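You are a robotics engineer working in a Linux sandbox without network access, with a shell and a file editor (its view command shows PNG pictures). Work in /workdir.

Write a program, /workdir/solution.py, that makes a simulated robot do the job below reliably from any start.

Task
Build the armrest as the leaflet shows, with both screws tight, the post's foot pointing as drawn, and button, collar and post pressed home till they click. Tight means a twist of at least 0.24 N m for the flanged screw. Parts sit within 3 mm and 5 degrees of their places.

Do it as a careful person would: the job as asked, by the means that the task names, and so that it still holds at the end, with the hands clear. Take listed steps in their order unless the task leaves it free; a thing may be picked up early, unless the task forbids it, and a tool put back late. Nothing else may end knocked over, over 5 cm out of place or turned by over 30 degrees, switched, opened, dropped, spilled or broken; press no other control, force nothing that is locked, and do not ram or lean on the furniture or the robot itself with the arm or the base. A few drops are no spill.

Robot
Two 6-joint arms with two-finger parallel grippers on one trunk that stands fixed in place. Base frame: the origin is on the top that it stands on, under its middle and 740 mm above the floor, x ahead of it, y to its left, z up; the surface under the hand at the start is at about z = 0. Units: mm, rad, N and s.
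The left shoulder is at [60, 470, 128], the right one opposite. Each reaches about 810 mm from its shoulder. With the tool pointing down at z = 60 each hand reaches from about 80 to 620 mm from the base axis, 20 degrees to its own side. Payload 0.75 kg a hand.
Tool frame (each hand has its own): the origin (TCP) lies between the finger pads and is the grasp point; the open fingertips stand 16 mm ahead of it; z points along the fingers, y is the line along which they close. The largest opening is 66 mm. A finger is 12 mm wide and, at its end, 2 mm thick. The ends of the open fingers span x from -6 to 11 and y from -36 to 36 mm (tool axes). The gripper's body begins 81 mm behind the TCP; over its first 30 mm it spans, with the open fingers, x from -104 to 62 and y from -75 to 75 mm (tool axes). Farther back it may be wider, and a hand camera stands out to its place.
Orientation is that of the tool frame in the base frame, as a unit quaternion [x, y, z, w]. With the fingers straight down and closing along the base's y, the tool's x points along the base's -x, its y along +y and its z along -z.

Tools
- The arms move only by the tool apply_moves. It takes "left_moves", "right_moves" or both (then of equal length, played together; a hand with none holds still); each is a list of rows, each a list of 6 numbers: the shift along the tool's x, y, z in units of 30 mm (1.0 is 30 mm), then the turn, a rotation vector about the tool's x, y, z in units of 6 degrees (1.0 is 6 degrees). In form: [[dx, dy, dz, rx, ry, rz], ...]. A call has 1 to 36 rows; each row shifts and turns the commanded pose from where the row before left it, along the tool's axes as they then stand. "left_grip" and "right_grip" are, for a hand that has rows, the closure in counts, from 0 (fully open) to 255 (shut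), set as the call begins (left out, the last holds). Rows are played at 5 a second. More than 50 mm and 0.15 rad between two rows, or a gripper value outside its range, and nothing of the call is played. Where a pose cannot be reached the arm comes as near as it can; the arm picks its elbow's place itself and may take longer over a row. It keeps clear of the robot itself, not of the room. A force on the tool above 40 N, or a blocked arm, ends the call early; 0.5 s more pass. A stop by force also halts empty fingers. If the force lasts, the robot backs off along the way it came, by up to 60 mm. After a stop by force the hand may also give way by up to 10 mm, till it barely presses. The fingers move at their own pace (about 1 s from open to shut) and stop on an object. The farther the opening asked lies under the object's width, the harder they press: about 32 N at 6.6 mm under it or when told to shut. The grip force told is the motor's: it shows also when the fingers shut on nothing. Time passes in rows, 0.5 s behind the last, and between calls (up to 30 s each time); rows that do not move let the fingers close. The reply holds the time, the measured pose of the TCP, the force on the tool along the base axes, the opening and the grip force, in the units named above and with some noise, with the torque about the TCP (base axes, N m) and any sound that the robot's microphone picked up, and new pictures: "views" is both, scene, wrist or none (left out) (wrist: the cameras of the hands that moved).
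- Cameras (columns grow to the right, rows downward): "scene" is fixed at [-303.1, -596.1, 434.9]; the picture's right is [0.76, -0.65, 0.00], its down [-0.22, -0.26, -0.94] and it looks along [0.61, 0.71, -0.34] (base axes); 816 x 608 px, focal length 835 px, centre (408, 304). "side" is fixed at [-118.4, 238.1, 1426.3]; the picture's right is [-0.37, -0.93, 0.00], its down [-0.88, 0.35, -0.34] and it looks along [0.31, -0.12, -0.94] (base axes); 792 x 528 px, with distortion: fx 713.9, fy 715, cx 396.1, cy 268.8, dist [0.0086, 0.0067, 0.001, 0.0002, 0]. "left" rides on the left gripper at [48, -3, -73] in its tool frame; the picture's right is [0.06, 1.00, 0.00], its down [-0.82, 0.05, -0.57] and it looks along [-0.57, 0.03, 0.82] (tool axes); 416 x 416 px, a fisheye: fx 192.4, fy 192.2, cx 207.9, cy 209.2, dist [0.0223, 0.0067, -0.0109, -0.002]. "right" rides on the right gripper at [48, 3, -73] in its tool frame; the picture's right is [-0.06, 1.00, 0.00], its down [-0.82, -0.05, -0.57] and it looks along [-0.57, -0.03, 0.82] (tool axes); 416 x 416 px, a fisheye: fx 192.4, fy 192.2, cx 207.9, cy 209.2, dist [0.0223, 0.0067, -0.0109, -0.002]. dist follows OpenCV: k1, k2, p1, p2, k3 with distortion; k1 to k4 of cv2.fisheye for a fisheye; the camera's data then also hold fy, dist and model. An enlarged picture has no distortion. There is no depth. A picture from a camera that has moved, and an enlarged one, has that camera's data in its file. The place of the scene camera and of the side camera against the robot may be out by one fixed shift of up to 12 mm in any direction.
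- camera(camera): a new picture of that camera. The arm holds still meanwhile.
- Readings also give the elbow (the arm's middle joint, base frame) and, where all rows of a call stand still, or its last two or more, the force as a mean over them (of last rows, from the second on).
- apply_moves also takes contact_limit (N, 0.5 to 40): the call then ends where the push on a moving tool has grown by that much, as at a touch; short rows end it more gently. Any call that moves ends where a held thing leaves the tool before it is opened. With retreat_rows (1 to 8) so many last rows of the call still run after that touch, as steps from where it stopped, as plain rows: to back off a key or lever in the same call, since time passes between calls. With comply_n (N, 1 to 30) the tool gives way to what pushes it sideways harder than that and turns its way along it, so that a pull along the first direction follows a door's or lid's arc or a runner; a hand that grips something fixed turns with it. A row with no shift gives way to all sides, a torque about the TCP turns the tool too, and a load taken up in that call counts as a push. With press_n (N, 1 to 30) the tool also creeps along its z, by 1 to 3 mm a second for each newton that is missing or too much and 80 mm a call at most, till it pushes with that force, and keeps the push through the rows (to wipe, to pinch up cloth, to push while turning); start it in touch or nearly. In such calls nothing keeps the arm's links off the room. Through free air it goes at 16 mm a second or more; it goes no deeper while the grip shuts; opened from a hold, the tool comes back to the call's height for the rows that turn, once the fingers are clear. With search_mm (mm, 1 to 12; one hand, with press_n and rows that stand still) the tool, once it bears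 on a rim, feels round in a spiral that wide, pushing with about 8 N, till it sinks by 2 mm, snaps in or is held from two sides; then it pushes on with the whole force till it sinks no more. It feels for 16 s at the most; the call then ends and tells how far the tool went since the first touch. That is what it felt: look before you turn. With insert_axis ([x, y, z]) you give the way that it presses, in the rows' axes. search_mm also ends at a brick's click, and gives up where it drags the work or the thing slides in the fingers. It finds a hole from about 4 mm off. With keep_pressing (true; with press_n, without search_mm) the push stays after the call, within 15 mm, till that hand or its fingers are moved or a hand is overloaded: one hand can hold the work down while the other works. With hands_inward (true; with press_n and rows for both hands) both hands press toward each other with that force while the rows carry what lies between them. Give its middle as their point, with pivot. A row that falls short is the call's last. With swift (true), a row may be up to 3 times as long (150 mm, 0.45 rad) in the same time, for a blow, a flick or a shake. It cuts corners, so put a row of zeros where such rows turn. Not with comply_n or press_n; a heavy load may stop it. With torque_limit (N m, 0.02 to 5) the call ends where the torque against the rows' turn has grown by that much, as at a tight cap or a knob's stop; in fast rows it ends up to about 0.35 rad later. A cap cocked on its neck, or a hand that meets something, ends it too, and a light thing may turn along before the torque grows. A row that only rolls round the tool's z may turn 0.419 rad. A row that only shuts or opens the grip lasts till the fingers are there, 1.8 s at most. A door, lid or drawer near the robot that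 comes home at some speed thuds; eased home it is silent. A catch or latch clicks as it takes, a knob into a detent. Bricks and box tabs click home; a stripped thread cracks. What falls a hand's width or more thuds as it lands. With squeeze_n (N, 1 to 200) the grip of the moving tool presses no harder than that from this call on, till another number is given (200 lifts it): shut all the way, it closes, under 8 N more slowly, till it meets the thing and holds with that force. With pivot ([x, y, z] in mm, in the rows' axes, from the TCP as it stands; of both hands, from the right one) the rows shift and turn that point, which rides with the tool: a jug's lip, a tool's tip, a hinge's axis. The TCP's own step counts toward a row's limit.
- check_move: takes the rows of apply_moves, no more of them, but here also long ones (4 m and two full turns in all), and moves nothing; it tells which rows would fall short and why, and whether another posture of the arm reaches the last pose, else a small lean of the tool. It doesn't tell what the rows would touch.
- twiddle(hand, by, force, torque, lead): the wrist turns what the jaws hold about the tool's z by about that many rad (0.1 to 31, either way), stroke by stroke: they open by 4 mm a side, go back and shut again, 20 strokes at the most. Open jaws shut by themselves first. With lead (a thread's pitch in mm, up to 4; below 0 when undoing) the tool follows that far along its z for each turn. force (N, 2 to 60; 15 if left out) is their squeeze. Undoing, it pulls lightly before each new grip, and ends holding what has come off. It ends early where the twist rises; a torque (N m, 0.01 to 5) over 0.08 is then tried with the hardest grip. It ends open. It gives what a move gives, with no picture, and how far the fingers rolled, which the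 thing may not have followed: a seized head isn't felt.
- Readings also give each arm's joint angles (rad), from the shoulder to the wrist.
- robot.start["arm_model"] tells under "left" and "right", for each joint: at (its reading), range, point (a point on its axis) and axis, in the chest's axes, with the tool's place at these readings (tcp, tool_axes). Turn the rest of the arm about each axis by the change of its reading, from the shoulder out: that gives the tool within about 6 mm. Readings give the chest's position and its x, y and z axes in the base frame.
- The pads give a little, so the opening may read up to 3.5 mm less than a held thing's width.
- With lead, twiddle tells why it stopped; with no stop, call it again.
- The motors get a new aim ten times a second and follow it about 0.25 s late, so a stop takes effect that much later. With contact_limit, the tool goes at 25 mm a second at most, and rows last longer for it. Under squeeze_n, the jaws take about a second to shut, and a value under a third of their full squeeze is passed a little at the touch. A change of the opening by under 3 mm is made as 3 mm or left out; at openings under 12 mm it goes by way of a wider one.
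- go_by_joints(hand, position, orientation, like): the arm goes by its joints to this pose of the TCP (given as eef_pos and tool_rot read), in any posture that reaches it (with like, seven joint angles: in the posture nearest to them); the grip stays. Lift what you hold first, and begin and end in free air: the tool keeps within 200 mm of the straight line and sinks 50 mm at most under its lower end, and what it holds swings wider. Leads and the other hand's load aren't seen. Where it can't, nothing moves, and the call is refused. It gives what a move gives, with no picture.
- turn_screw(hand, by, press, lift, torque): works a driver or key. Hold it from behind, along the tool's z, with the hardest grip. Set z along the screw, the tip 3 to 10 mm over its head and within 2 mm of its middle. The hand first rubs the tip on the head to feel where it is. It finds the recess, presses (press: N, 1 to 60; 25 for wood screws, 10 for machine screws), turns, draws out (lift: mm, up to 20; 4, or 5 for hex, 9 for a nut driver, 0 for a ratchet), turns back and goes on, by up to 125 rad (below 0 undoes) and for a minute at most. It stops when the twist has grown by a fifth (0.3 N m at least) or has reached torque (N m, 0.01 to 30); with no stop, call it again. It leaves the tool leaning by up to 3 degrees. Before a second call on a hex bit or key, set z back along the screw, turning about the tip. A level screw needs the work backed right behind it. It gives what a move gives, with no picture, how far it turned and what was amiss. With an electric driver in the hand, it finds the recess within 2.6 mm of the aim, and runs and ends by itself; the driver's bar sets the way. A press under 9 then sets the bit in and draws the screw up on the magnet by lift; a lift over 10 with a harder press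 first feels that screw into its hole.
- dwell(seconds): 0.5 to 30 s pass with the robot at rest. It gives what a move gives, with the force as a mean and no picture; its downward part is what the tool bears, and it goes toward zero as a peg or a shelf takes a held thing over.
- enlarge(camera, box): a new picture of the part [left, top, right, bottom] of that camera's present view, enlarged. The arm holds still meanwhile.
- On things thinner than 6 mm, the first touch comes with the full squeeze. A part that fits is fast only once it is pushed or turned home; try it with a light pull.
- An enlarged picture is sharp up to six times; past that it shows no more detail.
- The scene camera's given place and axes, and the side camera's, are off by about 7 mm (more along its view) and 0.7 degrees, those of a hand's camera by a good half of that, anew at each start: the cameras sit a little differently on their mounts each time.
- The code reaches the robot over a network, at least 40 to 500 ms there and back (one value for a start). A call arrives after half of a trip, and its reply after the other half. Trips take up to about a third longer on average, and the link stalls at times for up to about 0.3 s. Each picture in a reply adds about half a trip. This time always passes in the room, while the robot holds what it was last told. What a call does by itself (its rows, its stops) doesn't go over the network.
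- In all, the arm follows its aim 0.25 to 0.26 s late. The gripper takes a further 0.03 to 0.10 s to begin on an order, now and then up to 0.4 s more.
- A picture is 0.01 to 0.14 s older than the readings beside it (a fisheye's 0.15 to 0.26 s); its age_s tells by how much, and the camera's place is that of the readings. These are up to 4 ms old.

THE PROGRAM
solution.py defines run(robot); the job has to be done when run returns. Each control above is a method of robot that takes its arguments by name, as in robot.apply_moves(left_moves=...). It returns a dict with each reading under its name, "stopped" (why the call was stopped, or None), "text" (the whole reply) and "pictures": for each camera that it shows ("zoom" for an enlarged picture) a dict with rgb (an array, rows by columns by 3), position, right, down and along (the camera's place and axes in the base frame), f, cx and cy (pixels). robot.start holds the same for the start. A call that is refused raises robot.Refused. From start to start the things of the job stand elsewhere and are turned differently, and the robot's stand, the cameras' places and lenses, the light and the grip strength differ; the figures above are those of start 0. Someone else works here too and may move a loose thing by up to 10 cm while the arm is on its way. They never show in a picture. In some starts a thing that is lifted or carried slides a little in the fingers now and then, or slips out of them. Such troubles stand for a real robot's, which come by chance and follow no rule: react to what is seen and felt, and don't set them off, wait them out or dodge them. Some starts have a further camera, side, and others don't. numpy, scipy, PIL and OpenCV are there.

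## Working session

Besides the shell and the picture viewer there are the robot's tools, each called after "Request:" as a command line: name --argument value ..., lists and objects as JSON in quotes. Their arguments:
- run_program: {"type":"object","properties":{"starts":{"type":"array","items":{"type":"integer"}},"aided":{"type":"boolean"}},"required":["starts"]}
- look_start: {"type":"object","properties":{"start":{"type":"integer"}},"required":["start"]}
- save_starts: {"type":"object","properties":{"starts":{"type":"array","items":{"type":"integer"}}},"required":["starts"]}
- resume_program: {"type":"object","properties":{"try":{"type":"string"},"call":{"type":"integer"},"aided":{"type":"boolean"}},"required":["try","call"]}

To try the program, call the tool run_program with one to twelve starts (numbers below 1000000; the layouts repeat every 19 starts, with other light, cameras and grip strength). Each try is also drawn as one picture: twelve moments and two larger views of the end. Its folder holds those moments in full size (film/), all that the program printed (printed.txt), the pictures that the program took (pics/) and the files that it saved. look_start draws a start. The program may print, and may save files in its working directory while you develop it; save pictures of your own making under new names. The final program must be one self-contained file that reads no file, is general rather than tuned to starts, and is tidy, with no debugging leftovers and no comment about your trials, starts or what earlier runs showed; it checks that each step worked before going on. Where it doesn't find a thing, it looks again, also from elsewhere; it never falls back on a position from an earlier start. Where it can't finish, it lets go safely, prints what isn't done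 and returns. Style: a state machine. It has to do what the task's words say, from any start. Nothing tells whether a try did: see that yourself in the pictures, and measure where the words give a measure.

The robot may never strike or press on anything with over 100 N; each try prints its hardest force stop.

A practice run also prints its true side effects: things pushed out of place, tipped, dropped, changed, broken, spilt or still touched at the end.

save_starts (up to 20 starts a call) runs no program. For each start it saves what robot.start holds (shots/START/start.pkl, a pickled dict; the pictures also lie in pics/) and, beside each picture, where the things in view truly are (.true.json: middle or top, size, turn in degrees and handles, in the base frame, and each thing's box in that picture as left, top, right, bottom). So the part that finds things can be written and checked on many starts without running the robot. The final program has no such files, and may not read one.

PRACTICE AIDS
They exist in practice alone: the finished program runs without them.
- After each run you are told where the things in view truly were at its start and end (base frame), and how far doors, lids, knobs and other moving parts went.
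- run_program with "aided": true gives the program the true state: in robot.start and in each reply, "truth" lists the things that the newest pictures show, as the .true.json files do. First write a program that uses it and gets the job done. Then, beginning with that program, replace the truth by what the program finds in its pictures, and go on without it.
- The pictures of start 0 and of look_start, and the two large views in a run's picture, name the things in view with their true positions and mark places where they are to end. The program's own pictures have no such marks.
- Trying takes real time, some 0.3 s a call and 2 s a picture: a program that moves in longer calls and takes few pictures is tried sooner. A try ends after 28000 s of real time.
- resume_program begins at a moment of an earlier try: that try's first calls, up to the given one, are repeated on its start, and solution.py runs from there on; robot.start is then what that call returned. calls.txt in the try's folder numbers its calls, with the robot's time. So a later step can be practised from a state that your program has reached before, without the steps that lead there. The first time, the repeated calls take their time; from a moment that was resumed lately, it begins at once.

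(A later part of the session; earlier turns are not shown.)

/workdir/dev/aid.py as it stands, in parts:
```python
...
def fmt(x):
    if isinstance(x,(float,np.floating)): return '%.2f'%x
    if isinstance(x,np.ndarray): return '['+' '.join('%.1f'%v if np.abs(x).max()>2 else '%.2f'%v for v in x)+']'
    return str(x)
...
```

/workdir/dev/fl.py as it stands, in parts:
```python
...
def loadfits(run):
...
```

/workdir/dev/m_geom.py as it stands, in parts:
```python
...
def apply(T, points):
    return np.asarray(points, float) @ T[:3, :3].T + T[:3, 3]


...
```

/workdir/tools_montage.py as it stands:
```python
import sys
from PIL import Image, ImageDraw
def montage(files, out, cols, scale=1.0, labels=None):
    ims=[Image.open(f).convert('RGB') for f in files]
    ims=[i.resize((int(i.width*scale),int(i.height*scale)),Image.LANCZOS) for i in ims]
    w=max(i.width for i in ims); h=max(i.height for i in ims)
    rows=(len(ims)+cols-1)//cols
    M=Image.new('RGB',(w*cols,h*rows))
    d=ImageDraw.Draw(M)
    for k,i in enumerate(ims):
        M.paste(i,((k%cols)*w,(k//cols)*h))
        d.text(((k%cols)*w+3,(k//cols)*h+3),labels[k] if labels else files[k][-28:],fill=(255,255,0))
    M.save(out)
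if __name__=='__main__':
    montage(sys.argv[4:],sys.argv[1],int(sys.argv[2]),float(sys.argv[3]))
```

```bash
cd /workdir; ls runs/047_start0/film runs/047_start0/pics | head -80 | tr '\n' ' '; python tools_montage.py tmp/m.png 2 1.0 runs/047_start0/n079_hold.jpg runs/047_start0/n080_hold.jpg
```

```text
runs/047_start0/film: 00_0s.png 01_49s.png 02_86s.png 03_128s.png 04_178s.png 05_258s.png 06_357s.png 07_498s.png 08_685s.png 09_801s.png 10_935s.png 11_1083s.png  runs/047_start0/pics: 465_zoom.json 465_zoom.png 469_right.json 469_right.png 470_zoom.json 470_zoom.png 484_right.json 484_right.png 485_zoom.json 485_zoom.png 488_right.json 488_right.png 489_zoom.json 489_zoom.png 492_right.json 492_right.png 493_zoom.json 493_zoom.png 502_right.json 502_right.png 503_zoom.json 503_zoom.png 504_zoom.json 504_zoom.png 507_zoom.json 507_zoom.png 526_right.json 526_right.png 527_zoom.json 527_zoom.png 528_zoom.json 528_zoom.png 531_zoom.json 531_zoom.png 555_zoom.json 555_zoom.png 573_right.json 573_right.png 574_zoom.json 574_zoom.png 580_right.json 580_right.png 581_zoom.json 581_zoom.png 585_right.json 585_right.png 586_zoom.json 586_zoom.png 601_right.json 601_right.png 602_zoom.json 602_zoom.png 603_zoom.json 603_zoom.png 607_zoom.json 607_zoom.png 616_right.json 616_right.png 617_zoom.json 617_zoom.png 620_right.json 620_right.png 621_zoom.json 621_zoom.png 629_right.json 
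```

View /workdir/tmp/m.png

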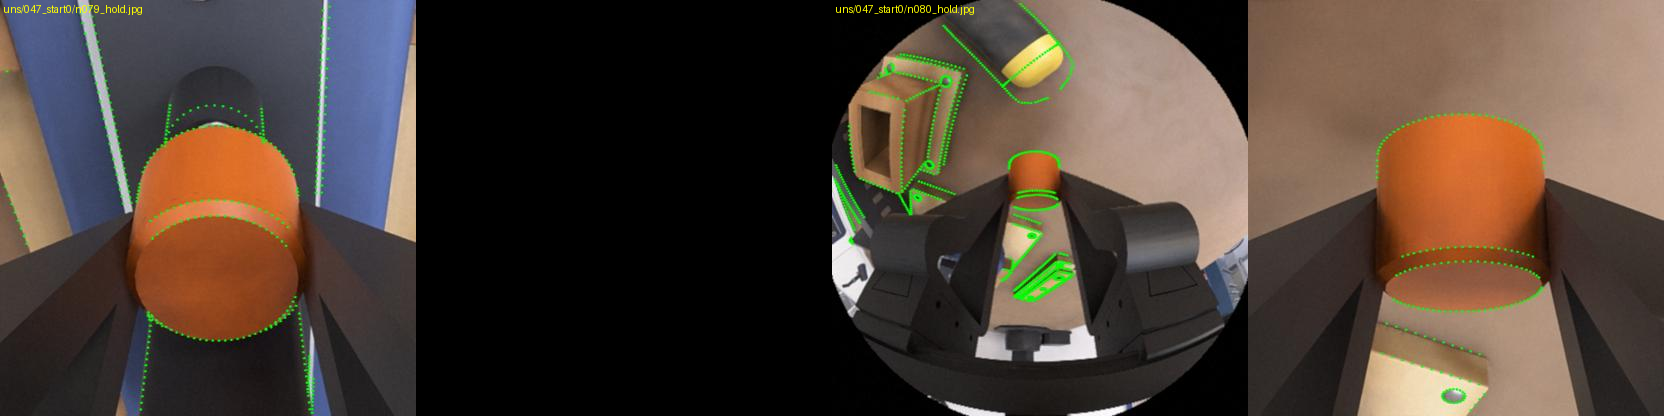

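```bash
cd /workdir; awk '$1>=510 && $1<=530' runs/047_start0/trace.txt | cut -c1-220; cat dev/m_screw.py
```

```text
510 r  3 tighten    da   44 -153  273    4 -319   95 |dq   43 -148  275   -9 -319   98 |a-q    3   -4   16  -13   -5    2 |ld   -1  -33   -5    6   -2   -1 | [333.7 111.3 52.2] [5.7 5.5 13.0] 0.03 30.8
511 r  3 tighten    da   82 -189  401  520 -454 -448 |dq   84 -185  399  491 -445 -450 |a-q    2   -7   19   16  -14    4 |ld   -1  -31   -5    6   -2   -1 | [336.4 111.6 52.1] [3.5 5.0 9.5] 0.82 30.5
512 r  3 tighten    da  116  -19   37   49 -346  108 |dq  111  -25   46  132 -348   12 |a-q    7   -1   10  -67  -13   99 |ld   -1  -31   -5    6   -2   -1 | [338.0 107.0 50.5] [1.8 -0.1 4.7] 0.60 29.2
513 r  1 rise       da    0  -65    0    0    0    0 |dq    2   -7   12   -3   -6   10 |a-q    6  -59   -3  -63   -7   90 |ld   -1  -30   -5    6   -2   -1 | [336.1 104.0 49.1] [6.1 8.2 -6.2] 0.65 29.2
514 r  2 rise       da    0   -9    0    0    0    0 |dq    1   -4    2    0   -2    6 |a-q    5  -64   -4  -64   -5   83 |ld   -1  -30   -5    6   -2   -1 | [335.3 104.2 50.7] [5.1 8.1 -7.6] 0.14 29.0
515 r  1 rise       da    0   -7    0    0    0    0 |dq   -0   -6    2    6    0   -3 |a-q    5  -66   -6  -70   -5   86 |ld   -1  -30   -5    6   -2   -1 | [334.8 104.1 53.5] [4.6 6.7 -7.2] 0.10 29.0
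516 r  1 rise       da    0   -5    0    0    0    0 |dq    2  -17    0    5   -0    5 |a-q    3  -54   -6  -75   -5   81 |ld   -1  -30   -5    6   -2   -1 | [332.8 106.4 64.7] [3.1 4.3 -3.5] 0.12 29.0
517 r 13 tighten    da -287  440 -833 -449 1333    2 |dq -280  441 -840 -537 1332   87 |a-q   -4  -55    1   13   -4   -4 |ld   -2  -32   -5    9   -5   -1 | [336.4 110.8 65.8] [9.2 9.9 0.9] 0.11 29.2
518 r  4 tighten    da   -1  105 -171  -36   71  124 |dq   -3   60 -160  -26   68  112 |a-q   -2  -10  -11    4   -1    8 |ld   -1  -33   -5    8   -5    1 | [336.4 109.8 78.8] [-8.3 -8.5 -4.1] -0.14 29.2
519 r 22 drive      da -116 -634 1432 -1416 -475 -378 |dq -118 -643 1417 -1402 -466 -378 |a-q   -0   -1    4  -11  -10    7 |ld   -1  -18   -2   -2   -6    2 | [512.8 -337.8 18.4] [0.20 -0.20 1.60] -0.05 28.5
520 r  1 look       da    0    0    0    0    0    0 |dq   -0    1    0   -0   -0    0 |a-q   -0   -2    4  -11  -10    7 |ld   -1  -18   -2   -2   -6    2 | [512.7 -337.9 17.8] [0.33 0.69 1.87] -0.08 28.5
523 r  9 move       da  122   74  150 -471 -164  489 |dq  121   61  149 -468 -158  477 |a-q    1   11    5  -14  -16   19 |ld   -1  -17   -1   -2   -6    2 | [517.4 -331.3 24.0] [-9.8 -6.0 18.3] -0.04 28.5
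524 r  1 release    da    0    0    0    0    0    0 |dq    6    2   -1  -21  -16    8 |a-q   -5   10    6    7   -0   11 |ld   -1  -17   -1   -2   -6    2 | [520.3 -322.9 25.9] [-3.2 -0.2 12.7] 0.00 39.8
525 r  7 move       da   69 -150   -7   91  104  -83 |dq   61 -105    5  101   98  -76 |a-q    4  -35   -7   -3    6    4 |ld    1  -19   -2   -5   -0    6 | [342.4 -250.7 36.7] [1.4 0.4 -3.4] 0.10 40.5
526 r  1 look       da    0    0    0    0    0    0 |dq    2   -2   -1    0   -0    1 |a-q    2  -33   -6   -3    7    3 |ld    1  -19   -2   -5   -0    6 | [342.2 -249.7 37.6] [1.1 1.2 -3.6] 0.09 40.5
530 r 42 drive      da  380  655 -1173  535  333 -4376 |dq  381  634 -1189  533  350 -4380 |a-q    1  -11    9   -2  -11    8 |ld    1   -2    2   -0   -4    5 | [248.4 95.4 56.8] [0.7 1.2 2.3] -0.04 24.5
from m_work import *


# ---------------------------------------------------------------------------
# The screws: run down with the fingers, tightened with the screwdriver
# ---------------------------------------------------------------------------
class Screwer(Fitter):
    LOOSE, SEATED = 44.4, 38.4      # heights of a screw's tip on the thread's start and when it is home
    NOSE = vec(0, 0, TIP[2])        # where the axis of the wrist's roll passes between the fingertips
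    STROKE = 0.85                   # how far the wrist rolls to either side; the tower allows no more
    SQUEEZE = 24                    # with this grip the handle slips at about 0.5 N m, and spares the thread
    TIGHT = 0.45                    # the wrist's reading, friction included, that shows that twist

    def run_down(self, screw):
        """Turns a screw by its head, stroke by stroke, till it sinks no more."""
        side = np.sign(apply(inv(self.pad.T), screw.middle)[1])
        hand = self.hands[int(side < 0)]
        axes = self.pad.T[:3, :3] @ about(EZ, -90 * side) @ DOWN

        def grasp():
            return pose(apply(screw.T, (0, 0, 13)) + TIP[2] * EZ, axes)

        above = Planner(self, hand).joints(shifted(grasp(), 22 * EZ))
        if above is None:
            raise Trouble("the screw is out of reach")
        self.travel(hand, above, 32)
        self.look(hand, (screw.middle, 120), (screw.middle, 22))
        heights, start = [], screw.T[2, 3]
        for _ in range(6):
            self.refit(hand, screw, 2.0)
            hand.move(hand.over(grasp(), self.NOSE, 5), 6, opening=18)
            hand.settle(grasp(), self.NOSE, 0.5, (0.8, 0.8, 3), height=4, within=2)
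            hand.lower(apply(grasp(), self.NOSE)[2] - 1, self.NOSE, 4)
            self.strokes(hand, heights)
            screw.T[2, 3] = max(self.SEATED, start - (heights[0] - heights[-1] if heights else 0))
            hand.pause(opening=32)
            hand.move(shifted(grasp(), 22 * EZ), 6, free=False)
            hand.take_aim()
            hand.pause()
            hand.picture(screw.middle, 22)
            if self.bottomed(heights):
                break
        self.refit(hand, screw, 2.0)

    def bottomed(self, heights):
        """Whether the fingertips' heights on the flange show that turning gains nothing more."""
        def gain(strokes):
            return heights[-strokes - 1] - heights[-1] if len(heights) > strokes else math.inf

        return gain(10) < 0.6 or (gain(3) < 0.3 and heights[0] - heights[-1] > 5.0)

    def strokes(self, hand, heights):
        """A few strokes with the fingertips resting on the flange, lifting them for the way back."""
        first, last = hand.aim[5] - self.STROKE, hand.aim[5] + self.STROKE
        centre, roll = apply(hand.T, self.NOSE), np.eye(6)[5]
        try:
            for _ in range(9):
                up, down = hand.aim.copy(), hand.aim.copy()
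                up[1] = hand.aim_for(hand.sunk(-4, TIP), -1)[1]
                down[1], down[5] = hand.aim_for(hand.sunk(10, TIP), 1)[1], first
                hand.send([hand.aim, up, up + (first - up[5]) * roll, down, down], opening=18, free=False)
                heights.append(apply(hand.chain.forward(hand.q), self.NOSE)[2])
                if self.bottomed(heights) or np.linalg.norm((apply(hand.T, self.NOSE) - centre)[:2]) > 2.2:
                    return
                hand.send([down, down + (last - first) * roll], opening=0, free=False)
                self.note("stroke", hand, heights[-1], apply(hand.T, self.NOSE) - centre, hand.force, hand.torque[2], hand.opening)
        except Stopped:
            hand.pause(opening=18)

    def stand_driver(self, hand, tip, turn, near=None):
        """Joint angles that stand the held screwdriver on a point, turned by `turn`, and how far it then leans.

        The wrist lies on its side, so that its pitch joint does most of the turning."""
        chain, middle = hand.chain, heading(tip - hand.chain.shoulder)
        low, high = (chain.limits + np.outer((0.015, 0.1, 0, 0.1, 0.1, 0.1), (1, -1))).T
        low[2] = chain.crank + 0.2 + max(0, -hand.calibration.x[2])
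        front = hand.hold[2, :3] * (1, 1, 0)

        def errors(q):
            driver = hand.calibration.forward(q) @ hand.hold
            twist = heading(turn_onto(driver[:3, 2], EZ) @ driver[:3, :3] @ front)
            return np.r_[(driver[:3, 3] - tip) / 0.1, driver[:2, 2] / 0.035, wrapped(math.radians(twist - middle - turn)) / 0.005,
                         (q[3] - math.pi / 2) / (0.01 + 0.2 * math.tanh(1.5 * q[4] ** 2))]

        near = vec(math.radians(middle), 0.4, 1.4, math.pi / 2, turn / 45, math.pi / 2) if near is None else near
        q = optimize.least_squares(errors, np.clip(near, low + 1e-4, high - 1e-4), bounds=(low, high), ftol=1e-4, max_nfev=40).x
        driver = hand.calibration.forward(q) @ hand.hold
        return q, angle(driver[:3, 2], EZ) + 10 * np.linalg.norm(driver[:3, 3] - tip)

    def swing(self, hand, tip, turns):
        """Joint angles and leans of the screwdriver along these turns."""
        found = [(None, 0)]
        for turn in turns:
            found.append(self.stand_driver(hand, tip, turn, found[-1][0]))
        return zip(*found[1:])

    def best_turns(self, hand, tip):
        """The turns of a clockwise swing that reaches the cross's next slot, with as little lean as can be."""
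        turns, room = np.arange(85, -66, -5), Planner(self, hand).room
        leans = [lean + 99 * (room.clearance(np.r_[placed_balls(hand.calibration.forward(q), hand_balls(34)), arm_balls(hand, q)]) < 2)
                 for q, lean in zip(*self.swing(hand, tip, turns))]
        options = [(max(leans[first:first + count]) + 0.03 * abs(turns[first] - 55) + extra, first, count)
                   for count, extra in ((22, 0), (21, 4)) for first in range(len(turns) - count + 1)]
        cost, first, count = min(options)
        self.note("turns", hand, turns[first], turns[first + count - 1], cost)
        if cost > 25:
            raise Trouble("the screwdriver cannot be turned on this screw")
        return turns[first:first + count]

    def tighten(self, hand, screw):
        """Turns a screw with the held screwdriver, swing by swing, till it meets the full twist."""
        def head(height):
            return apply(screw.T, (0, 0, 16 + height))

        def start(height):
            q, lean = self.stand_driver(hand, head(height), turns[0])
            if lean > 22:
                raise Trouble("the screwdriver has shifted too far in the fingers")
            return q

        turns = self.best_turns(hand, head(0))
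        self.travel(hand, start(25))
        hand.pause(opening=0, squeeze_n=self.SQUEEZE)
        self.look(hand, (head(40), 120), (head(14), 30))
        self.sight_tip(hand, screw)
        for _ in range(32):
            hand.glide([hand.sunk(-7, hand.hold[:3, 3], start(0))], 8)
            hand.pause()
            hand.picture(head(4), 22)
            self.sight_tip(hand, screw)
            hand.settle(hand.calibration.forward(start(0)), hand.hold[:3, 3], 0.8, 2.5, height=5, within=2.5)
            hand.lower(head(-8)[2], hand.hold[:3, 3])
            self.feel_depth(hand, head(-1.5)[2], 6)
            tight, way_back = self.turn(hand, next(self.swing(hand, head(-1.5), turns)))
            hand.rise(head(4)[2], hand.hold[:3, 3])
            hand.glide([hand.sunk(-11, hand.hold[:3, 3], q) for q in way_back], 26)
            if tight:
                hand.glide([start(25)], 8, opening=0, squeeze_n=200)
                return
            screw.T[2, 3] = max(self.SEATED, screw.T[2, 3] - 0.25)
        raise Trouble("the screw does not get tight")

    def sight_tip(self, hand, screw):
        if not self.still_holds(hand):
            raise Trouble("the screwdriver slipped out of the fingers")
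        self.refit(hand, screw)
        if not self.measure_hold(hand):
            raise Trouble("the screwdriver's tip is not to be seen")

    def turn(self, hand, path):
        """One swing with the bit pressed into the recess. It ends where the full twist is read twice running.

        Tells whether that happened, and the way back."""
        point, ways, press, twists = hand.hold[:3, 3], [np.zeros(6)], 10.0, [0.0]
        for last, q in zip(path, path[1:]):
            ways.append(np.clip(ways[-1] + 5 * (q - last) / hand.band(q)[1], -1, 1))
        for rows in np.array_split(np.arange(len(path)), 7):
            hand.send([hand.bearing(path[k], ways[k], point, press) for k in rows], free=False)
            press = np.clip(press + 0.5 * (10 - hand.force[2]), 2, 18)
            twists.append(hand.torque[2])
            self.note("turn", hand, rows[-1], apply(hand.T, point), hand.force, hand.torque, hand.opening)
            if min(twists[-2:]) > self.TIGHT:
                break
        return min(twists[-2:]) > self.TIGHT, path[rows[-1]::-1]
```

```bash
cd /workdir; python tools_montage.py tmp/m.png 2 1.0 runs/047_start0/n065_hold.jpg runs/047_start0/n066_hold.jpg runs/047_start0/n067_inspect.jpg runs/047_start0/n063_hold.jpg
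```

```text
(no output)
```

View /workdir/tmp/m.png

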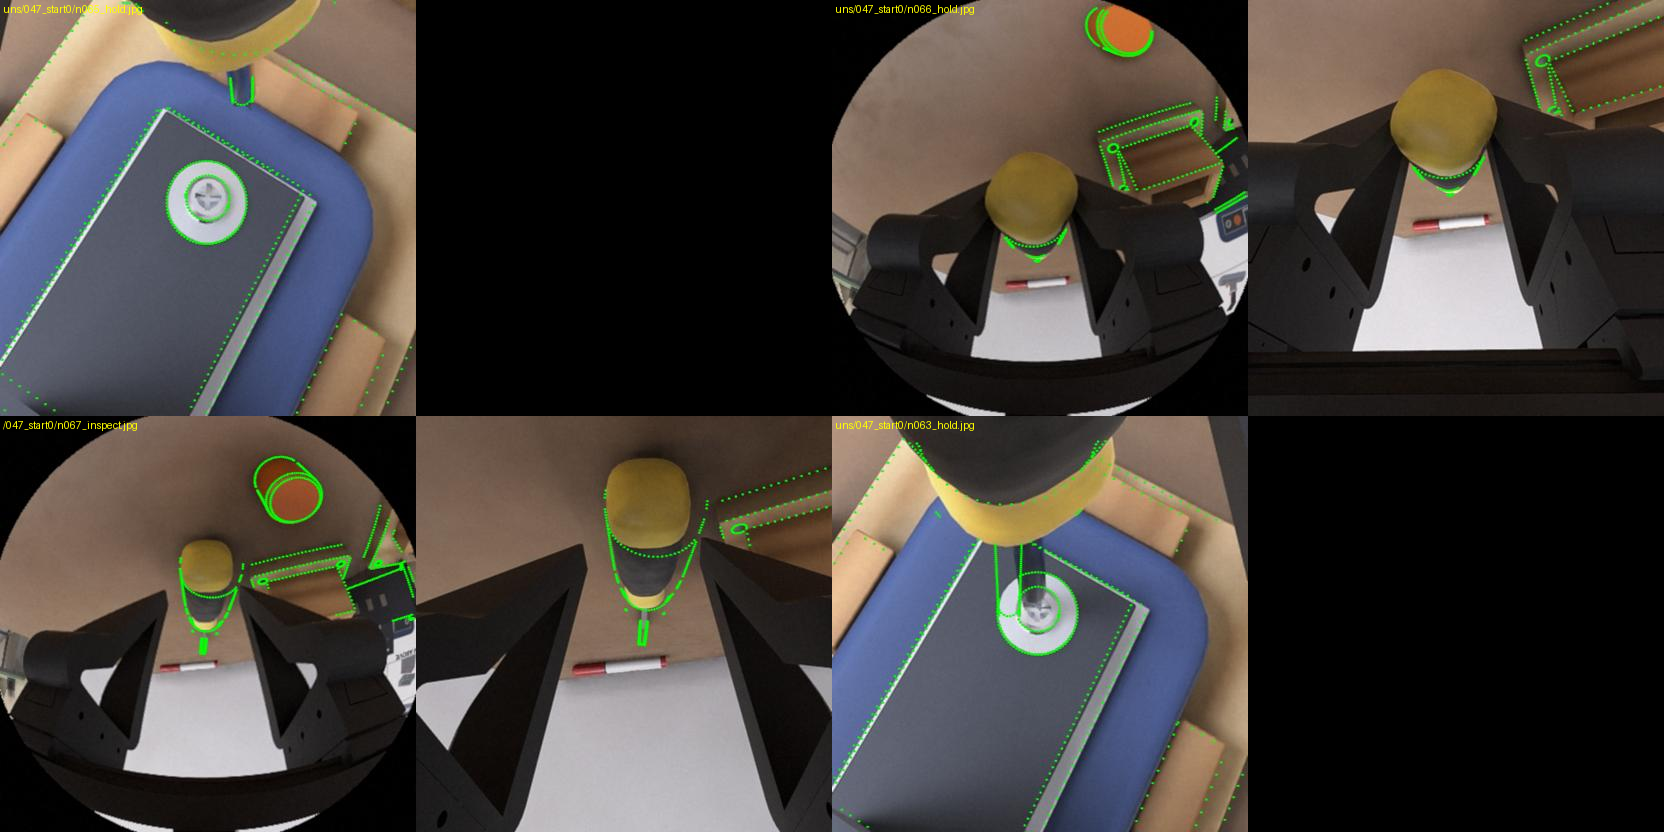

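```bash
cd /workdir; cat dev/fl.py; cat > tmp/t60.py <<'E'
import sys; sys.path.insert(0,'/workdir/dev')
from aid import *
from fl import *
F=loadfits('047')
g=DRIVING[0]
for f in F:
    if f['kind']=='screwdriver' and f['by']=='measure_hold':
        hold=inv(f['T'])@f['fit'][0]
        pin=apply(hold,g.point); nom=apply(inv(g.tool),g.point)
        ax=hold[:3,2]; nax=inv(g.tool)[:3,2]
        t=f['truth'][0] if f['truth'] else None
        tm=apply(inv(f['T']),apply(f['shift0'],t['centre'])) if t else None
        print(f['n'],'pinch',fmt(pin-nom),'axis',fmt(ax*57.3),fmt(nax*57.3),'tip',fmt(hold[:3,3]),'mid',fmt(apply(hold,DRIVER.middle)),'true',fmt(tm),'sh %.2f %d'%f['fit'][1:])
E
python tmp/t60.py
```

```text
"""loads fits.pkl of a run with its pictures"""
import sys; sys.path.insert(0,'/workdir/dev')
from aid import *
from util import *
import glob,re
def loadfits(run):
    d=sorted(glob.glob(f'/workdir/runs/{run}*'))[0]; F=[]; f=open(d+'/fits.pkl','rb')
    while True:
        try: F.append(pickle.load(f))
        except Exception: break
    pics=sorted(glob.glob(d+'/pics/*.png'),key=lambda p:int(os.path.basename(p).split('_')[0])); pics=[p for p in pics if not os.path.basename(p).startswith('000')]
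    calls=[int(l.split()[0]) for l in open(d+'/calls.txt') if l.split()[-1] in('camera','enlarge')]
    m=dict(zip(calls[::-1],pics[::-1]))
    for r in F: r['paths']=[m.get(int(v[0].split('_')[0])) if v[0] else None for v in r['views']]; r['run']=os.path.basename(d)
    return F
def views_of(r):
    V=[]
    for p,(fn,T,valid) in zip(r['paths'],r['views']):
        v=View(loadpic(p)); v.T=T; v.valid=np.unpackbits(valid)[:v.valid.size].reshape(v.valid.shape); V.append(v)
    return sorted(V,key=lambda v:v.f)
JS=jig_shape()
def others_of(r): return [(KINDS[k].shape,T,1.0) for k,T in r['things']]+[(JS,r['jig'],-0.6)]
def err_of(r,T):
    p=apply(T,KINDS[r['kind']].middle)
    if not r['truth'] or r['shift0'] is None: return None
    return min((p-apply(r['shift0'],t['centre']) for t in r['truth']),key=np.linalg.norm)
454 pinch [-1.31 0.17 0.55] axis [54.2 0.6 -18.5] [53.8 0.0 -19.6] tip [-158.8 -1.5 62.4] mid [-62.7 -0.5 29.7] true [-61.6 -1.4 34.1] sh 0.71 240
457 pinch [-0.97 1.04 0.97] axis [53.6 0.8 -20.3] [53.8 0.0 -19.6] tip [-156.5 -1.3 68.2] mid [-61.6 0.1 32.2] true [-61.9 -1.1 34.0] sh 0.63 67
477 pinch [-5.4 -0.3 -5.4] axis [52.1 1.2 -23.9] [53.8 0.0 -19.6] tip [-156.5 -3.7 72.4] mid [-64.3 -1.7 30.1] true [-61.1 -3.9 32.4] sh 0.64 211
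480 pinch [-4.9 0.8 -5.1] axis [52.5 3.6 -22.7] [53.8 0.0 -19.6] tip [-157.2 -9.9 69.4] mid [-64.3 -3.5 29.1] true [-62.2 -4.3 31.8] sh 0.58 65
480 pinch [-2.1 1.1 -7.5] axis [52.4 3.6 -22.8] [53.8 0.0 -19.6] tip [-154.3 -9.6 67.1] mid [-61.4 -3.2 26.7] true [-62.2 -4.3 31.8] sh 0.58 63
480 pinch [-5.4 -0.3 -5.4] axis [40.8 1.2 -40.2] [53.8 0.0 -19.6] tip [-123.0 -3.7 121.0] mid [-50.8 -1.7 49.7] true [-62.2 -4.3 31.8] sh 0.00 0
480 pinch [-2.4 0.7 -11.9] axis [52.5 1.3 -22.8] [53.8 0.0 -19.6] tip [-154.9 -3.1 62.9] mid [-61.8 -0.8 22.4] true [-62.2 -4.3 31.8] sh 0.41 66
503 pinch [-7.5 2.0 -7.7] axis [49.1 2.1 -29.5] [53.8 0.0 -19.6] tip [-149.6 -4.1 86.9] mid [-62.7 -0.5 34.6] true [-57.9 -3.8 37.5] sh 0.76 51
522 pinch [-11.3 -1.1 -11.2] axis [48.2 3.0 -30.9] [53.8 0.0 -19.6] tip [-150.8 -9.8 87.4] mid [-65.5 -4.6 32.7] true [-60.3 -6.1 32.7] sh 0.75 142
```

```bash
cd /workdir; sed -n 1,400p dev/m_vision.py
```

```text
from m_geom import *


# ---------------------------------------------------------------------------
# Pictures, shapes and fitting a shape's edges to pictures
# ---------------------------------------------------------------------------
class View:
    """A picture and its camera. `told` is the camera's pose as given, `T` the best estimate."""

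    def __init__(self, picture):
        self.rgb = np.ascontiguousarray(picture["rgb"])
        self.height, self.width = self.rgb.shape[:2]
        axes = np.c_[picture["right"], picture["down"], picture["along"]]
        self.told = pose(picture["position"], Rotation.from_matrix(axes).as_matrix())
        self.T = self.told.copy()
        self.f = float(picture["f"])
        self.focal = vec(self.f, picture.get("fy", self.f))
        self.centre = vec(picture["cx"], picture["cy"]) - 0.5
        self.model = picture.get("model")
        self.dist = picture.get("dist")
        self.smooth = cv2.GaussianBlur(self.rgb.astype(np.float32), (0, 0), 0.7)
        self.valid = np.ones((self.height, self.width), np.uint8)
        self._edge_maps = {}
        if self.model == "fisheye":
            rows, cols = np.mgrid[:self.height, :self.width]
            radius = np.hypot(cols - self.centre[0], rows - self.centre[1])
            self.valid[radius > 0.505 * self.width] = 0

    def bend(self, theta):
        k, t2 = self.dist, theta * theta
        return theta * (1 + t2 * (k[0] + t2 * (k[1] + t2 * (k[2] + t2 * k[3]))))

    def project(self, points):
        """Pixels of points; those behind the camera land far outside."""
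        X = (np.asarray(points, float) - self.T[:3, 3]) @ self.T[:3, :3]
        if self.model == "fisheye":
            r = np.hypot(X[..., 0], X[..., 1]) + 1e-9
            theta = np.arctan2(r, X[..., 2])
            xy = X[..., :2] * (np.where(theta < 1.35, self.bend(theta), 10 * theta) / r)[..., None]
        else:
            xy = X[..., :2] / np.maximum(X[..., 2:], 1e-3)
            if self.model == "radial":
                k1, k2, p1, p2, k3 = self.dist
                x, y = xy[..., 0], xy[..., 1]
                r2 = np.minimum(x * x + y * y, 2.0)
                scale = 1 + r2 * (k1 + r2 * (k2 + r2 * k3))
                xy = np.stack([x * scale + 2 * p1 * x * y + p2 * (r2 + 2 * x * x),
                               y * scale + p1 * (r2 + 2 * y * y) + 2 * p2 * x * y], -1)
        return xy * self.focal + self.centre

    def rays(self, pixels):
        """Unit directions of pixels."""
        xy = (np.asarray(pixels, float) - self.centre) / self.focal
        if self.model == "fisheye":
            r = np.linalg.norm(xy, axis=-1, keepdims=True) + 1e-9
            theta = np.minimum(r, 1.35)
            for _ in range(5):
                theta = np.minimum(theta + r - self.bend(theta), 1.35)
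            X = np.concatenate([xy / r * np.sin(theta), np.cos(theta)], -1)
        else:
            X = unit(np.concatenate([xy, np.ones_like(xy[..., :1])], -1))
        return X @ self.T[:3, :3].T

    def on_plane(self, pixels, height):
        d = self.rays(pixels)
        return self.T[:3, 3] + d * ((height - self.T[2, 3]) / np.minimum(d[..., 2:], -1e-3))

    def edge_maps(self, blur):
        """How much the picture looks like an edge, for each of eight directions of the normal."""
        if blur not in self._edge_maps:
            gx, gy = (cv2.Sobel(self.smooth, cv2.CV_32F, *d) / 8 for d in ((1, 0), (0, 1)))
            xx, xy, yy = (gx * gx).sum(2), (gx * gy).sum(2), (gy * gy).sum(2)
            floor = (3.0 + 0.02 * self.smooth.mean(2)) ** 2
            maps = []
            for a in np.arange(8) * math.pi / 8:
                c, s = math.cos(a), math.sin(a)
                across = c * c * xx + 2 * c * s * xy + s * s * yy
                m = (np.maximum(2 * across - xx - yy, 0) / (xx + yy + floor)) ** 2 * self.valid
                m = cv2.GaussianBlur(m.astype(np.float32), (0, 0), blur)
                maps.append(m - cv2.blur(m, (int(8 * blur) | 1,) * 2) * 0.6)
            self._edge_maps[blur] = np.array(maps)
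        return self._edge_maps[blur]

    def shows(self, pixels, margin=2):
        u, v = pixels[..., 0], pixels[..., 1]
        inside = (u >= margin) & (v >= margin) & (u <= self.width - 1 - margin) & (v <= self.height - 1 - margin)
        return inside & (self.valid[np.clip(v, 0, self.height - 1).astype(int), np.clip(u, 0, self.width - 1).astype(int)] > 0)


def sample(image, pixels):
    """Bilinear values of an image at a 2-d array of pixels."""
    return cv2.remap(image, np.clip(pixels, -1e4, 1e4).astype(np.float32), None, cv2.INTER_LINEAR,
                     borderMode=cv2.BORDER_REPLICATE)


class Shape:
    """A rigid thing: points along its edges, and the boxes and cylinders that it fills."""

    def __init__(self, step=2.0):
        self.step = step
        self.rows = np.zeros((0, 13))      # point, tangent, the two faces' normals, weight
        self.limbs = []                    # upright round walls: x, y, z0, z1, both radii, weight
        self.boxes = []                    # middle, half sizes
        self.drums = []                    # x, y, radius, z0, z1

    def add(self, points, tangents, n1, n2, weight):
        parts = [np.broadcast_to(np.asarray(a, float), points.shape) for a in (points, tangents, n1, n2)]
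        self.rows = np.r_[self.rows, np.c_[np.hstack(parts), np.full(len(points), weight)]]

    def line(self, a, b, n1, n2, trim=0.0, weight=1.0):
        a, b = vec(*a), vec(*b)
        length, t = np.linalg.norm(b - a), unit(b - a)
        count = max(1, round((length - 2 * trim) / self.step))
        along = trim + (np.arange(count) + 0.5) / count * (length - 2 * trim)
        self.add(a + along[:, None] * t, t, n1, n2, weight)

    def ring(self, x, y, z, radius, up=1, out=1, weight=1.0, lean=0.0):
        """A level circle between a flat face (up or down) and a wall that faces out or in."""
        count = max(20, round(2 * math.pi * radius / self.step))
        a = (np.arange(count) + 0.5) * 2 * math.pi / count
        radial = np.c_[np.cos(a), np.sin(a), 0 * a]
        self.add(vec(x, y, z) + radius * radial, cross(EZ, radial), unit(up * EZ + lean * out * radial), out * radial, weight)

    def rectangle(self, x, y, z, a, b, up=1, out=1, trim=0.0, weight=1.0):
        """A level rectangle of half sizes a and b between a flat face and walls."""
        for s in (1, -1):
            self.line((x - a, y + s * b, z), (x + a, y + s * b, z), up * EZ, out * s * EY, trim, weight)
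            self.line((x + s * a, y - b, z), (x + s * a, y + b, z), up * EZ, out * s * EX, trim, weight)

    def solid(self, x, y, z0, z1, a, b):
        self.boxes.append((vec(x, y, (z0 + z1) / 2), vec(a, b, (z1 - z0) / 2)))

    def block(self, x, y, z0, z1, a, b, trim=0.0, weight=1.0, foot=True, inset=0.0):
        self.solid(x, y, z0, z1, a, b)
        self.rectangle(x, y, z1, a, b, 1, 1, trim, weight)
        if foot:
            self.rectangle(x, y, z0, a, b, -1, 1, trim, weight)
        for s in (1, -1):
            for t in (1, -1):
                cx, cy = x + s * (a - inset), y + t * (b - inset)
                self.line((cx, cy, z0), (cx, cy, z1), s * EX, t * EY, 0.5, weight)

    def tube(self, z0, z1, a, b, bevel):
        """Fills a block whose top has the bevelled mouth that takes the post."""
        self.rectangle(0, 0, z1, 20.6 + bevel, 10.6 + bevel, out=-1, weight=0.5)
        self.rectangle(0, 0, z1 - bevel, 20.6, 10.6, out=-1, weight=0.7)
        self.solid(0, 0, z0, z1 - 2.5, a, b)
        for s in (1, -1):
            self.solid(s * (a + 23) / 2, 0, z1 - 3.5, z1, (a - 23) / 2, b)
            self.solid(0, s * (b + 13) / 2, z1 - 3.5, z1, a, (b - 13) / 2)

    def drum(self, x, y, z0, z1, radius, weight=1.0):
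        self.drums.append(vec(x, y, radius, z0, z1))
        if weight:
            self.limbs.append((x, y, z0, z1, radius, radius, weight))

    def lathe(self, profile, weight=1.0):
        """A body turned about z, given by heights and radii."""
        for (z0, r0), (z1, r1) in zip(profile, profile[1:]):
            self.drums.append(vec(0, 0, min(r0, r1), z0, z1))
            self.limbs.append((0, 0, z0, z1, r0, r1, weight))

    def ball(self):
        """The middle and radius of a ball round all that the shape fills."""
        solids = self.boxes + [(vec(x, y, (z0 + z1) / 2), vec(r, r, (z1 - z0) / 2)) for x, y, r, z0, z1 in self.drums]
        low, high = np.min([m - h for m, h in solids], 0), np.max([m + h for m, h in solids], 0)
        return (low + high) / 2, np.linalg.norm(high - low) / 2

    def edges(self, eye):
        """Points, tangents, outward directions and weights of the edges that face the eye."""
        P, n1, n2 = self.rows[:, :3], self.rows[:, 6:9], self.rows[:, 9:12]
        sight = unit(eye - P)
        keep = np.maximum((sight * n1).sum(1), (sight * n2).sum(1)) > 0.06
        out = [np.c_[self.rows[keep, :6], (n1 + n2)[keep], self.rows[keep, 12]]]
        for x, y, z0, z1, r0, r1, weight in self.limbs:
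            slope = (r1 - r0) / (z1 - z0)
            cosine = (r0 + slope * (eye[2] - z0)) / (math.hypot(eye[0] - x, eye[1] - y) + 1e-9)
            if abs(cosine) < 0.75:
                count = max(2, round(math.hypot(z1 - z0, r1 - r0) / self.step))
                along = (np.arange(count)[:, None] + 0.5) / count * (z1 - z0)
                for side in (1, -1):
                    a = math.atan2(eye[1] - y, eye[0] - x) + side * math.acos(cosine)
                    c, s = math.cos(a), math.sin(a)
                    rows = np.tile(vec(x + r0 * c, y + r0 * s, z0, slope * c, slope * s, 1, c, s, -slope, weight), (count, 1))
                    rows[:, :3] += along * rows[:, 3:6]
                    out.append(rows)
        out = np.vstack(out)
        return out[:, :3], out[:, 3:6], out[:, 6:9], out[:, 9]

    def entry(self, eye, d, grow=-0.4):
        """After how many of the steps d each ray from the eye meets the shape (all in its own frame)."""
        d = np.where(np.abs(d) < 1e-9, 1e-9, d)
        spans = []
        for middle, half in self.boxes:
            half = np.maximum(half + grow, 0.05)
            t0, t1 = (middle - half - eye) / d, (middle + half - eye) / d
            spans.append((np.minimum(t0, t1).max(1), np.maximum(t0, t1).min(1)))
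        for x, y, radius, z0, z1 in self.drums:
            o = eye[:2] - (x, y)
            a, b = (d[:, :2] ** 2).sum(1), d[:, :2] @ o
            s = np.sqrt(np.maximum(b * b - a * (o @ o - (radius + grow) ** 2), 0))
            t0, t1 = (z0 - grow - eye[2]) / d[:, 2], (z1 + grow - eye[2]) / d[:, 2]
            spans.append((np.maximum((-b - s) / a, np.minimum(t0, t1)), np.minimum((-b + s) / a, np.maximum(t0, t1))))
        return np.min([np.where((near < far) & (far > 0), near, np.inf) for near, far in spans] + [np.full(len(d), np.inf)], 0)

    def hides(self, eye, points, grow=-0.4):
        return self.entry(eye, points - eye, grow) < 1


def seen_edges(view, shape, T, others=(), margin=2):
    """The shape's edge points that the view shows, as points, tangents, outward directions, weights."""
    eye = view.T[:3, 3]
    own_eye = apply(inv(T), eye)
    P, tangent, outward, weight = shape.edges(own_eye)
    keep = view.shows(view.project(apply(T, P)), margin)
    keep[keep] = ~shape.hides(own_eye, P[keep] + 0.5 * outward[keep])
    for other, place, grow in others:
        back = inv(place)
        keep[keep] = ~other.hides(apply(back, eye), apply(back @ T, P[keep]), grow)
    return P[keep], tangent[keep], outward[keep], weight[keep]


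def edge_normals(view, P, tangent, outward):
    """Pixels of edge points and the unit normals of the edges there."""
    u = view.project(P)
    t = unit(view.project(P + 0.1 * tangent) - u)
    n = np.c_[t[:, 1], -t[:, 0]]
    flip = ((view.project(P + 0.1 * outward) - u) * n).sum(1) < 0
    n[flip] *= -1
    return u, n


def edge_steps(view, u, n, reach, count=4):
    """The strongest colour steps along the normals, as offsets (px) and strengths."""
    offsets = np.arange(-math.ceil(reach) - 2, math.ceil(reach) + 3, 1.0)
    line = u[:, None] + offsets[None, :, None] * n[:, None]
    t = np.c_[-n[:, 1], n[:, 0]][:, None]
    profile = sum(sample(view.smooth, line + s * t) for s in (-1.2, 0, 1.2)) / 3
    step = np.linalg.norm(profile[:, 2:] - profile[:, :-2], axis=2) / (2 + 0.012 * profile[:, 1:-1].mean(2))
    a, b, c = step[:, :-2], step[:, 1:-1], step[:, 2:]
    peak = (b >= a) & (b > c) & (b > 1.6) & view.shows(line[:, 2:-2], 1)
    where = offsets[2:-2] + 0.5 * (a - c) / np.minimum(a - 2 * b + c, -1e-6)
    strength = np.where(peak, b, 0)
    order = np.argsort(-strength, 1)[:, :count]
    strength = np.take_along_axis(strength, order, 1)
    return np.where(strength > 0, np.take_along_axis(where, order, 1), 1e3), strength


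class Fit:
    """A fitted pose with its covariance, the share of edges that were found, and their number."""

    def __init__(self, T, cov=None, share=0.0, count=0, rms=9.0):
        self.T, self.share, self.count, self.rms = T, share, count, rms
        self.cov = np.eye(6) * 1e4 if cov is None else cov
        self.score = 0.0

    @property
    def p(self):
        return self.T[:3, 3]


def carried(offset):
    """Maps a body's twist at its origin to its twist at a point this far from there."""
    lever = np.eye(6)
    lever[:3, 3:] = cross(np.eye(3), np.asarray(offset, float)).T
    return lever


def spread(shift, turn, axes=np.eye(3), offset=(0, 0, 0)):
    """Information matrix for standard deviations in mm and degrees along the given axes, at a point of a body."""
    info = np.zeros((6, 6))
    info[:3, :3] = axes @ np.diag(1 / (np.ones(3) * shift) ** 2) @ axes.T
    info[3:, 3:] = axes @ np.diag(1 / np.radians(np.ones(3) * turn) ** 2) @ axes.T
    return carried(offset).T @ info @ carried(offset)


def pixel_jacobian(view, P, origin):
    """Change of the pixels of points per twist about the origin: N x 2 x 6."""
    u = view.project(P)
    J = np.stack([(view.project(P + 0.01 * e) - u) / 0.01 for e in np.eye(3)], -1)
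    return np.concatenate([J, cross((P - origin)[:, None], J)], -1)


def fit_shape(views, shape, start, prior, others=(), reach=(8, 4, 2.5), centre=None, swell=0.2):
    """Moves a shape from its start pose till its edges lie on the pictures' edges.

    `prior` is the information matrix of the pose about `centre` (by default the start). All edges
    together may lie about `swell` mm farther out or in, so that a size alone tells little of a distance."""
    centre = start if centre is None else centre
    T, result, grown = start.copy(), Fit(start), 0.0
    for radius in reach:
        data = []
        for view in views:
            P, tangent, outward, weight = seen_edges(view, shape, T, others)
            if len(P):
                u, n = edge_normals(view, apply(T, P), tangent @ T[:3, :3].T, outward @ T[:3, :3].T)
                data.append((view, P, u, n, weight) + edge_steps(view, u, n, radius))
        if not data:
            return Fit(start)
        for scale in np.geomspace(radius, max(0.35 * radius, 1.1), 4):
            H, g = np.pad(prior, (0, 1)), np.r_[prior @ gap(centre, T), -grown / swell ** 2]
            H[6, 6] = swell ** -2
            residuals, weights = [], []
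            for view, P, u, n, weight, offset, strength in data:
                W = apply(T, P)
                J = np.einsum("ni,nij->nj", n, pixel_jacobian(view, W, T[:3, 3]))
                J = np.c_[J, np.linalg.norm(J[:, :3], axis=1)]
                r = offset - (((view.project(W) - u) * n).sum(1) + grown * J[:, 6])[:, None]
                trust = strength / (strength + 8)
                best = np.argmax(trust * np.exp(-0.5 * (r / scale) ** 2) - 1e-9 * np.abs(r), 1)[:, None]
                r, trust = np.take_along_axis(r, best, 1)[:, 0], np.take_along_axis(trust, best, 1)[:, 0]
                w = weight * trust * np.clip(1 - (r / (1.5 * scale)) ** 2, 0, 1) ** 2
                w = w * min(1.0, 120 / len(P)) / (0.45 * scale) ** 2
                H += (J.T * w) @ J
                g += (J.T * w) @ np.where(w > 0, r, 0)
                residuals.append(r)
                weights.append(weight)
            step = np.linalg.solve(H, g)
            T, grown = nudged(T, step[:6]), np.clip(grown + step[6], -2 * swell, 2 * swell)
        r, w = np.concatenate(residuals), np.concatenate(weights)
        good = np.abs(r) < 1.2
        result = Fit(T, np.linalg.inv(H)[:6, :6], (w * good).sum() / w.sum(), int(good.sum()),
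                     float(np.sqrt(np.mean(r[good] ** 2))) if good.any() else 9.0)
    return result


def scatter(views, shape, centre, prior, others, count=3):
    """Coarse search: draws poses from the prior and breeds those whose edges lie best on the pictures' edges."""
    random, sets = np.random.default_rng(0), []
    for view in views:
        P, tangent, outward, weight = seen_edges(view, shape, centre, others)
        if len(P) > 5:
            some = random.permutation(len(P))[:140]
            P, tangent, outward = apply(centre, P[some]), tangent[some] @ centre[:3, :3].T, outward[some] @ centre[:3, :3].T
            n = edge_normals(view, P, tangent, outward)[1]
            J = np.einsum("ni,nij->nj", n, pixel_jacobian(view, P, centre[:3, 3]))
            sets.append((view, P - centre[:3, 3], direction_bins(n), weight[some], J))
    if not sets:
        return []
    metric = sum(J.T @ J for *_, J in sets) / sum(len(J) for *_, J in sets)
    twists, cov = np.zeros((1, 6)), 1.3 * np.linalg.inv(prior)
    for blur, draws, kept in ((5, 3000, 150), (5, 1200, 80), (2.5, 1000, 60), (2.5, 600, 40), (1.5, 600, 60)):
        noise = random.multivariate_normal(np.zeros(6), cov, draws, check_valid="ignore")
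        twists = np.r_[twists, twists[np.arange(draws) % len(twists)] + noise]
        turns, scores = Rotation.from_rotvec(twists[:, 3:]).as_matrix().transpose(0, 2, 1), 0.0
        for view, P, bins, weight, _ in sets:
            col, row = np.rint(view.project(P @ turns + centre[:3, 3] + twists[:, None, :3])).astype(int).transpose(2, 0, 1)
            scores += view.edge_maps(blur)[bins, row.clip(0, view.height - 1), col.clip(0, view.width - 1)] @ weight
        scores = scores * (1 + blur) / sum(weight.sum() for *_, weight, _ in sets) - 0.008 * ((twists @ prior) * twists).sum(1)
        twists, cov = twists[np.argsort(-scores)[:kept]], np.linalg.inv(6 * prior + 5 * metric / blur ** 2)
    found = []
    for twist in twists:
        if all((twist - other) @ metric @ (twist - other) > 9 for other in found):
            found.append(twist)
    return [nudged(centre, twist) for twist in found[:count]]


def best_fit(views, shape, centre, prior, others):
    """The pose within the prior that suits the pictures best."""
    def merit(fit):
        error = gap(fit.T, centre)
        return fit.share - 0.2 * fit.rms - 0.004 * error @ prior @ error

    fits = [fit_shape(views, shape, T, prior, others, (5, 3, 2), centre) for T in scatter(views, shape, centre, prior, others)]
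    return max(fits + [fit_shape(views, shape, centre, prior, others, (10, 6, 3, 2))], key=merit)


def direction_bins(normals):
    return np.round(np.arctan2(normals[:, 1], normals[:, 0]) / (math.pi / 8)).astype(int) % 8


def shift_scores(view, u, n, weight, reach, blur=1.5):
    """Mean edge likeness of edge points for every shift of the picture within the reach."""
    maps = np.pad(view.edge_maps(blur), ((0, 0), (reach, reach + 1), (reach, reach + 1)))
    size = 2 * reach + 1
    score = np.zeros((size, size), np.float32)
    for (col, row), k, w in zip(np.round(u).astype(int), direction_bins(n), weight):
        score += w * maps[k, row:row + size, col:col + size]
    return score / max(weight.sum(), 1e-9)


def search_shape(view, shape, T, reach, others=(), turns=(0,), axis=None, blur=1.5, limit=500):
    """Coarse search: swings the shape round the camera and turns it about an axis through it."""
    eye, best = view.T[:3, 3], (-1.0, T)
    P, tangent, outward, weight = seen_edges(view, shape, T, others)
    if len(P) < 8:
        return best
    every = len(P) // limit + 1
    P, tangent, outward, weight = P[::every], tangent[::every], outward[::every], weight[::every]
    middle = apply(T, P).mean(0)
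    for degrees in turns:
        turned = pose(middle, about(middle - eye if axis is None else axis, degrees)) @ pose(-middle) @ T
        u, n = edge_normals(view, apply(turned, P), tangent @ turned[:3, :3].T, outward @ turned[:3, :3].T)
        keep = view.shows(u, 0)
        score = shift_scores(view, u[keep], n[keep], weight[keep], reach, blur) * keep.mean()
        row, col = np.unravel_index(np.argmax(score), score.shape)
        if score[row, col] > best[0]:
            moved = view.rays(view.project(middle) + (col - reach, row - reach))
            best = (float(score[row, col]), pose(eye, turn_onto(middle - eye, moved)) @ pose(-eye) @ turned)
    return best
```

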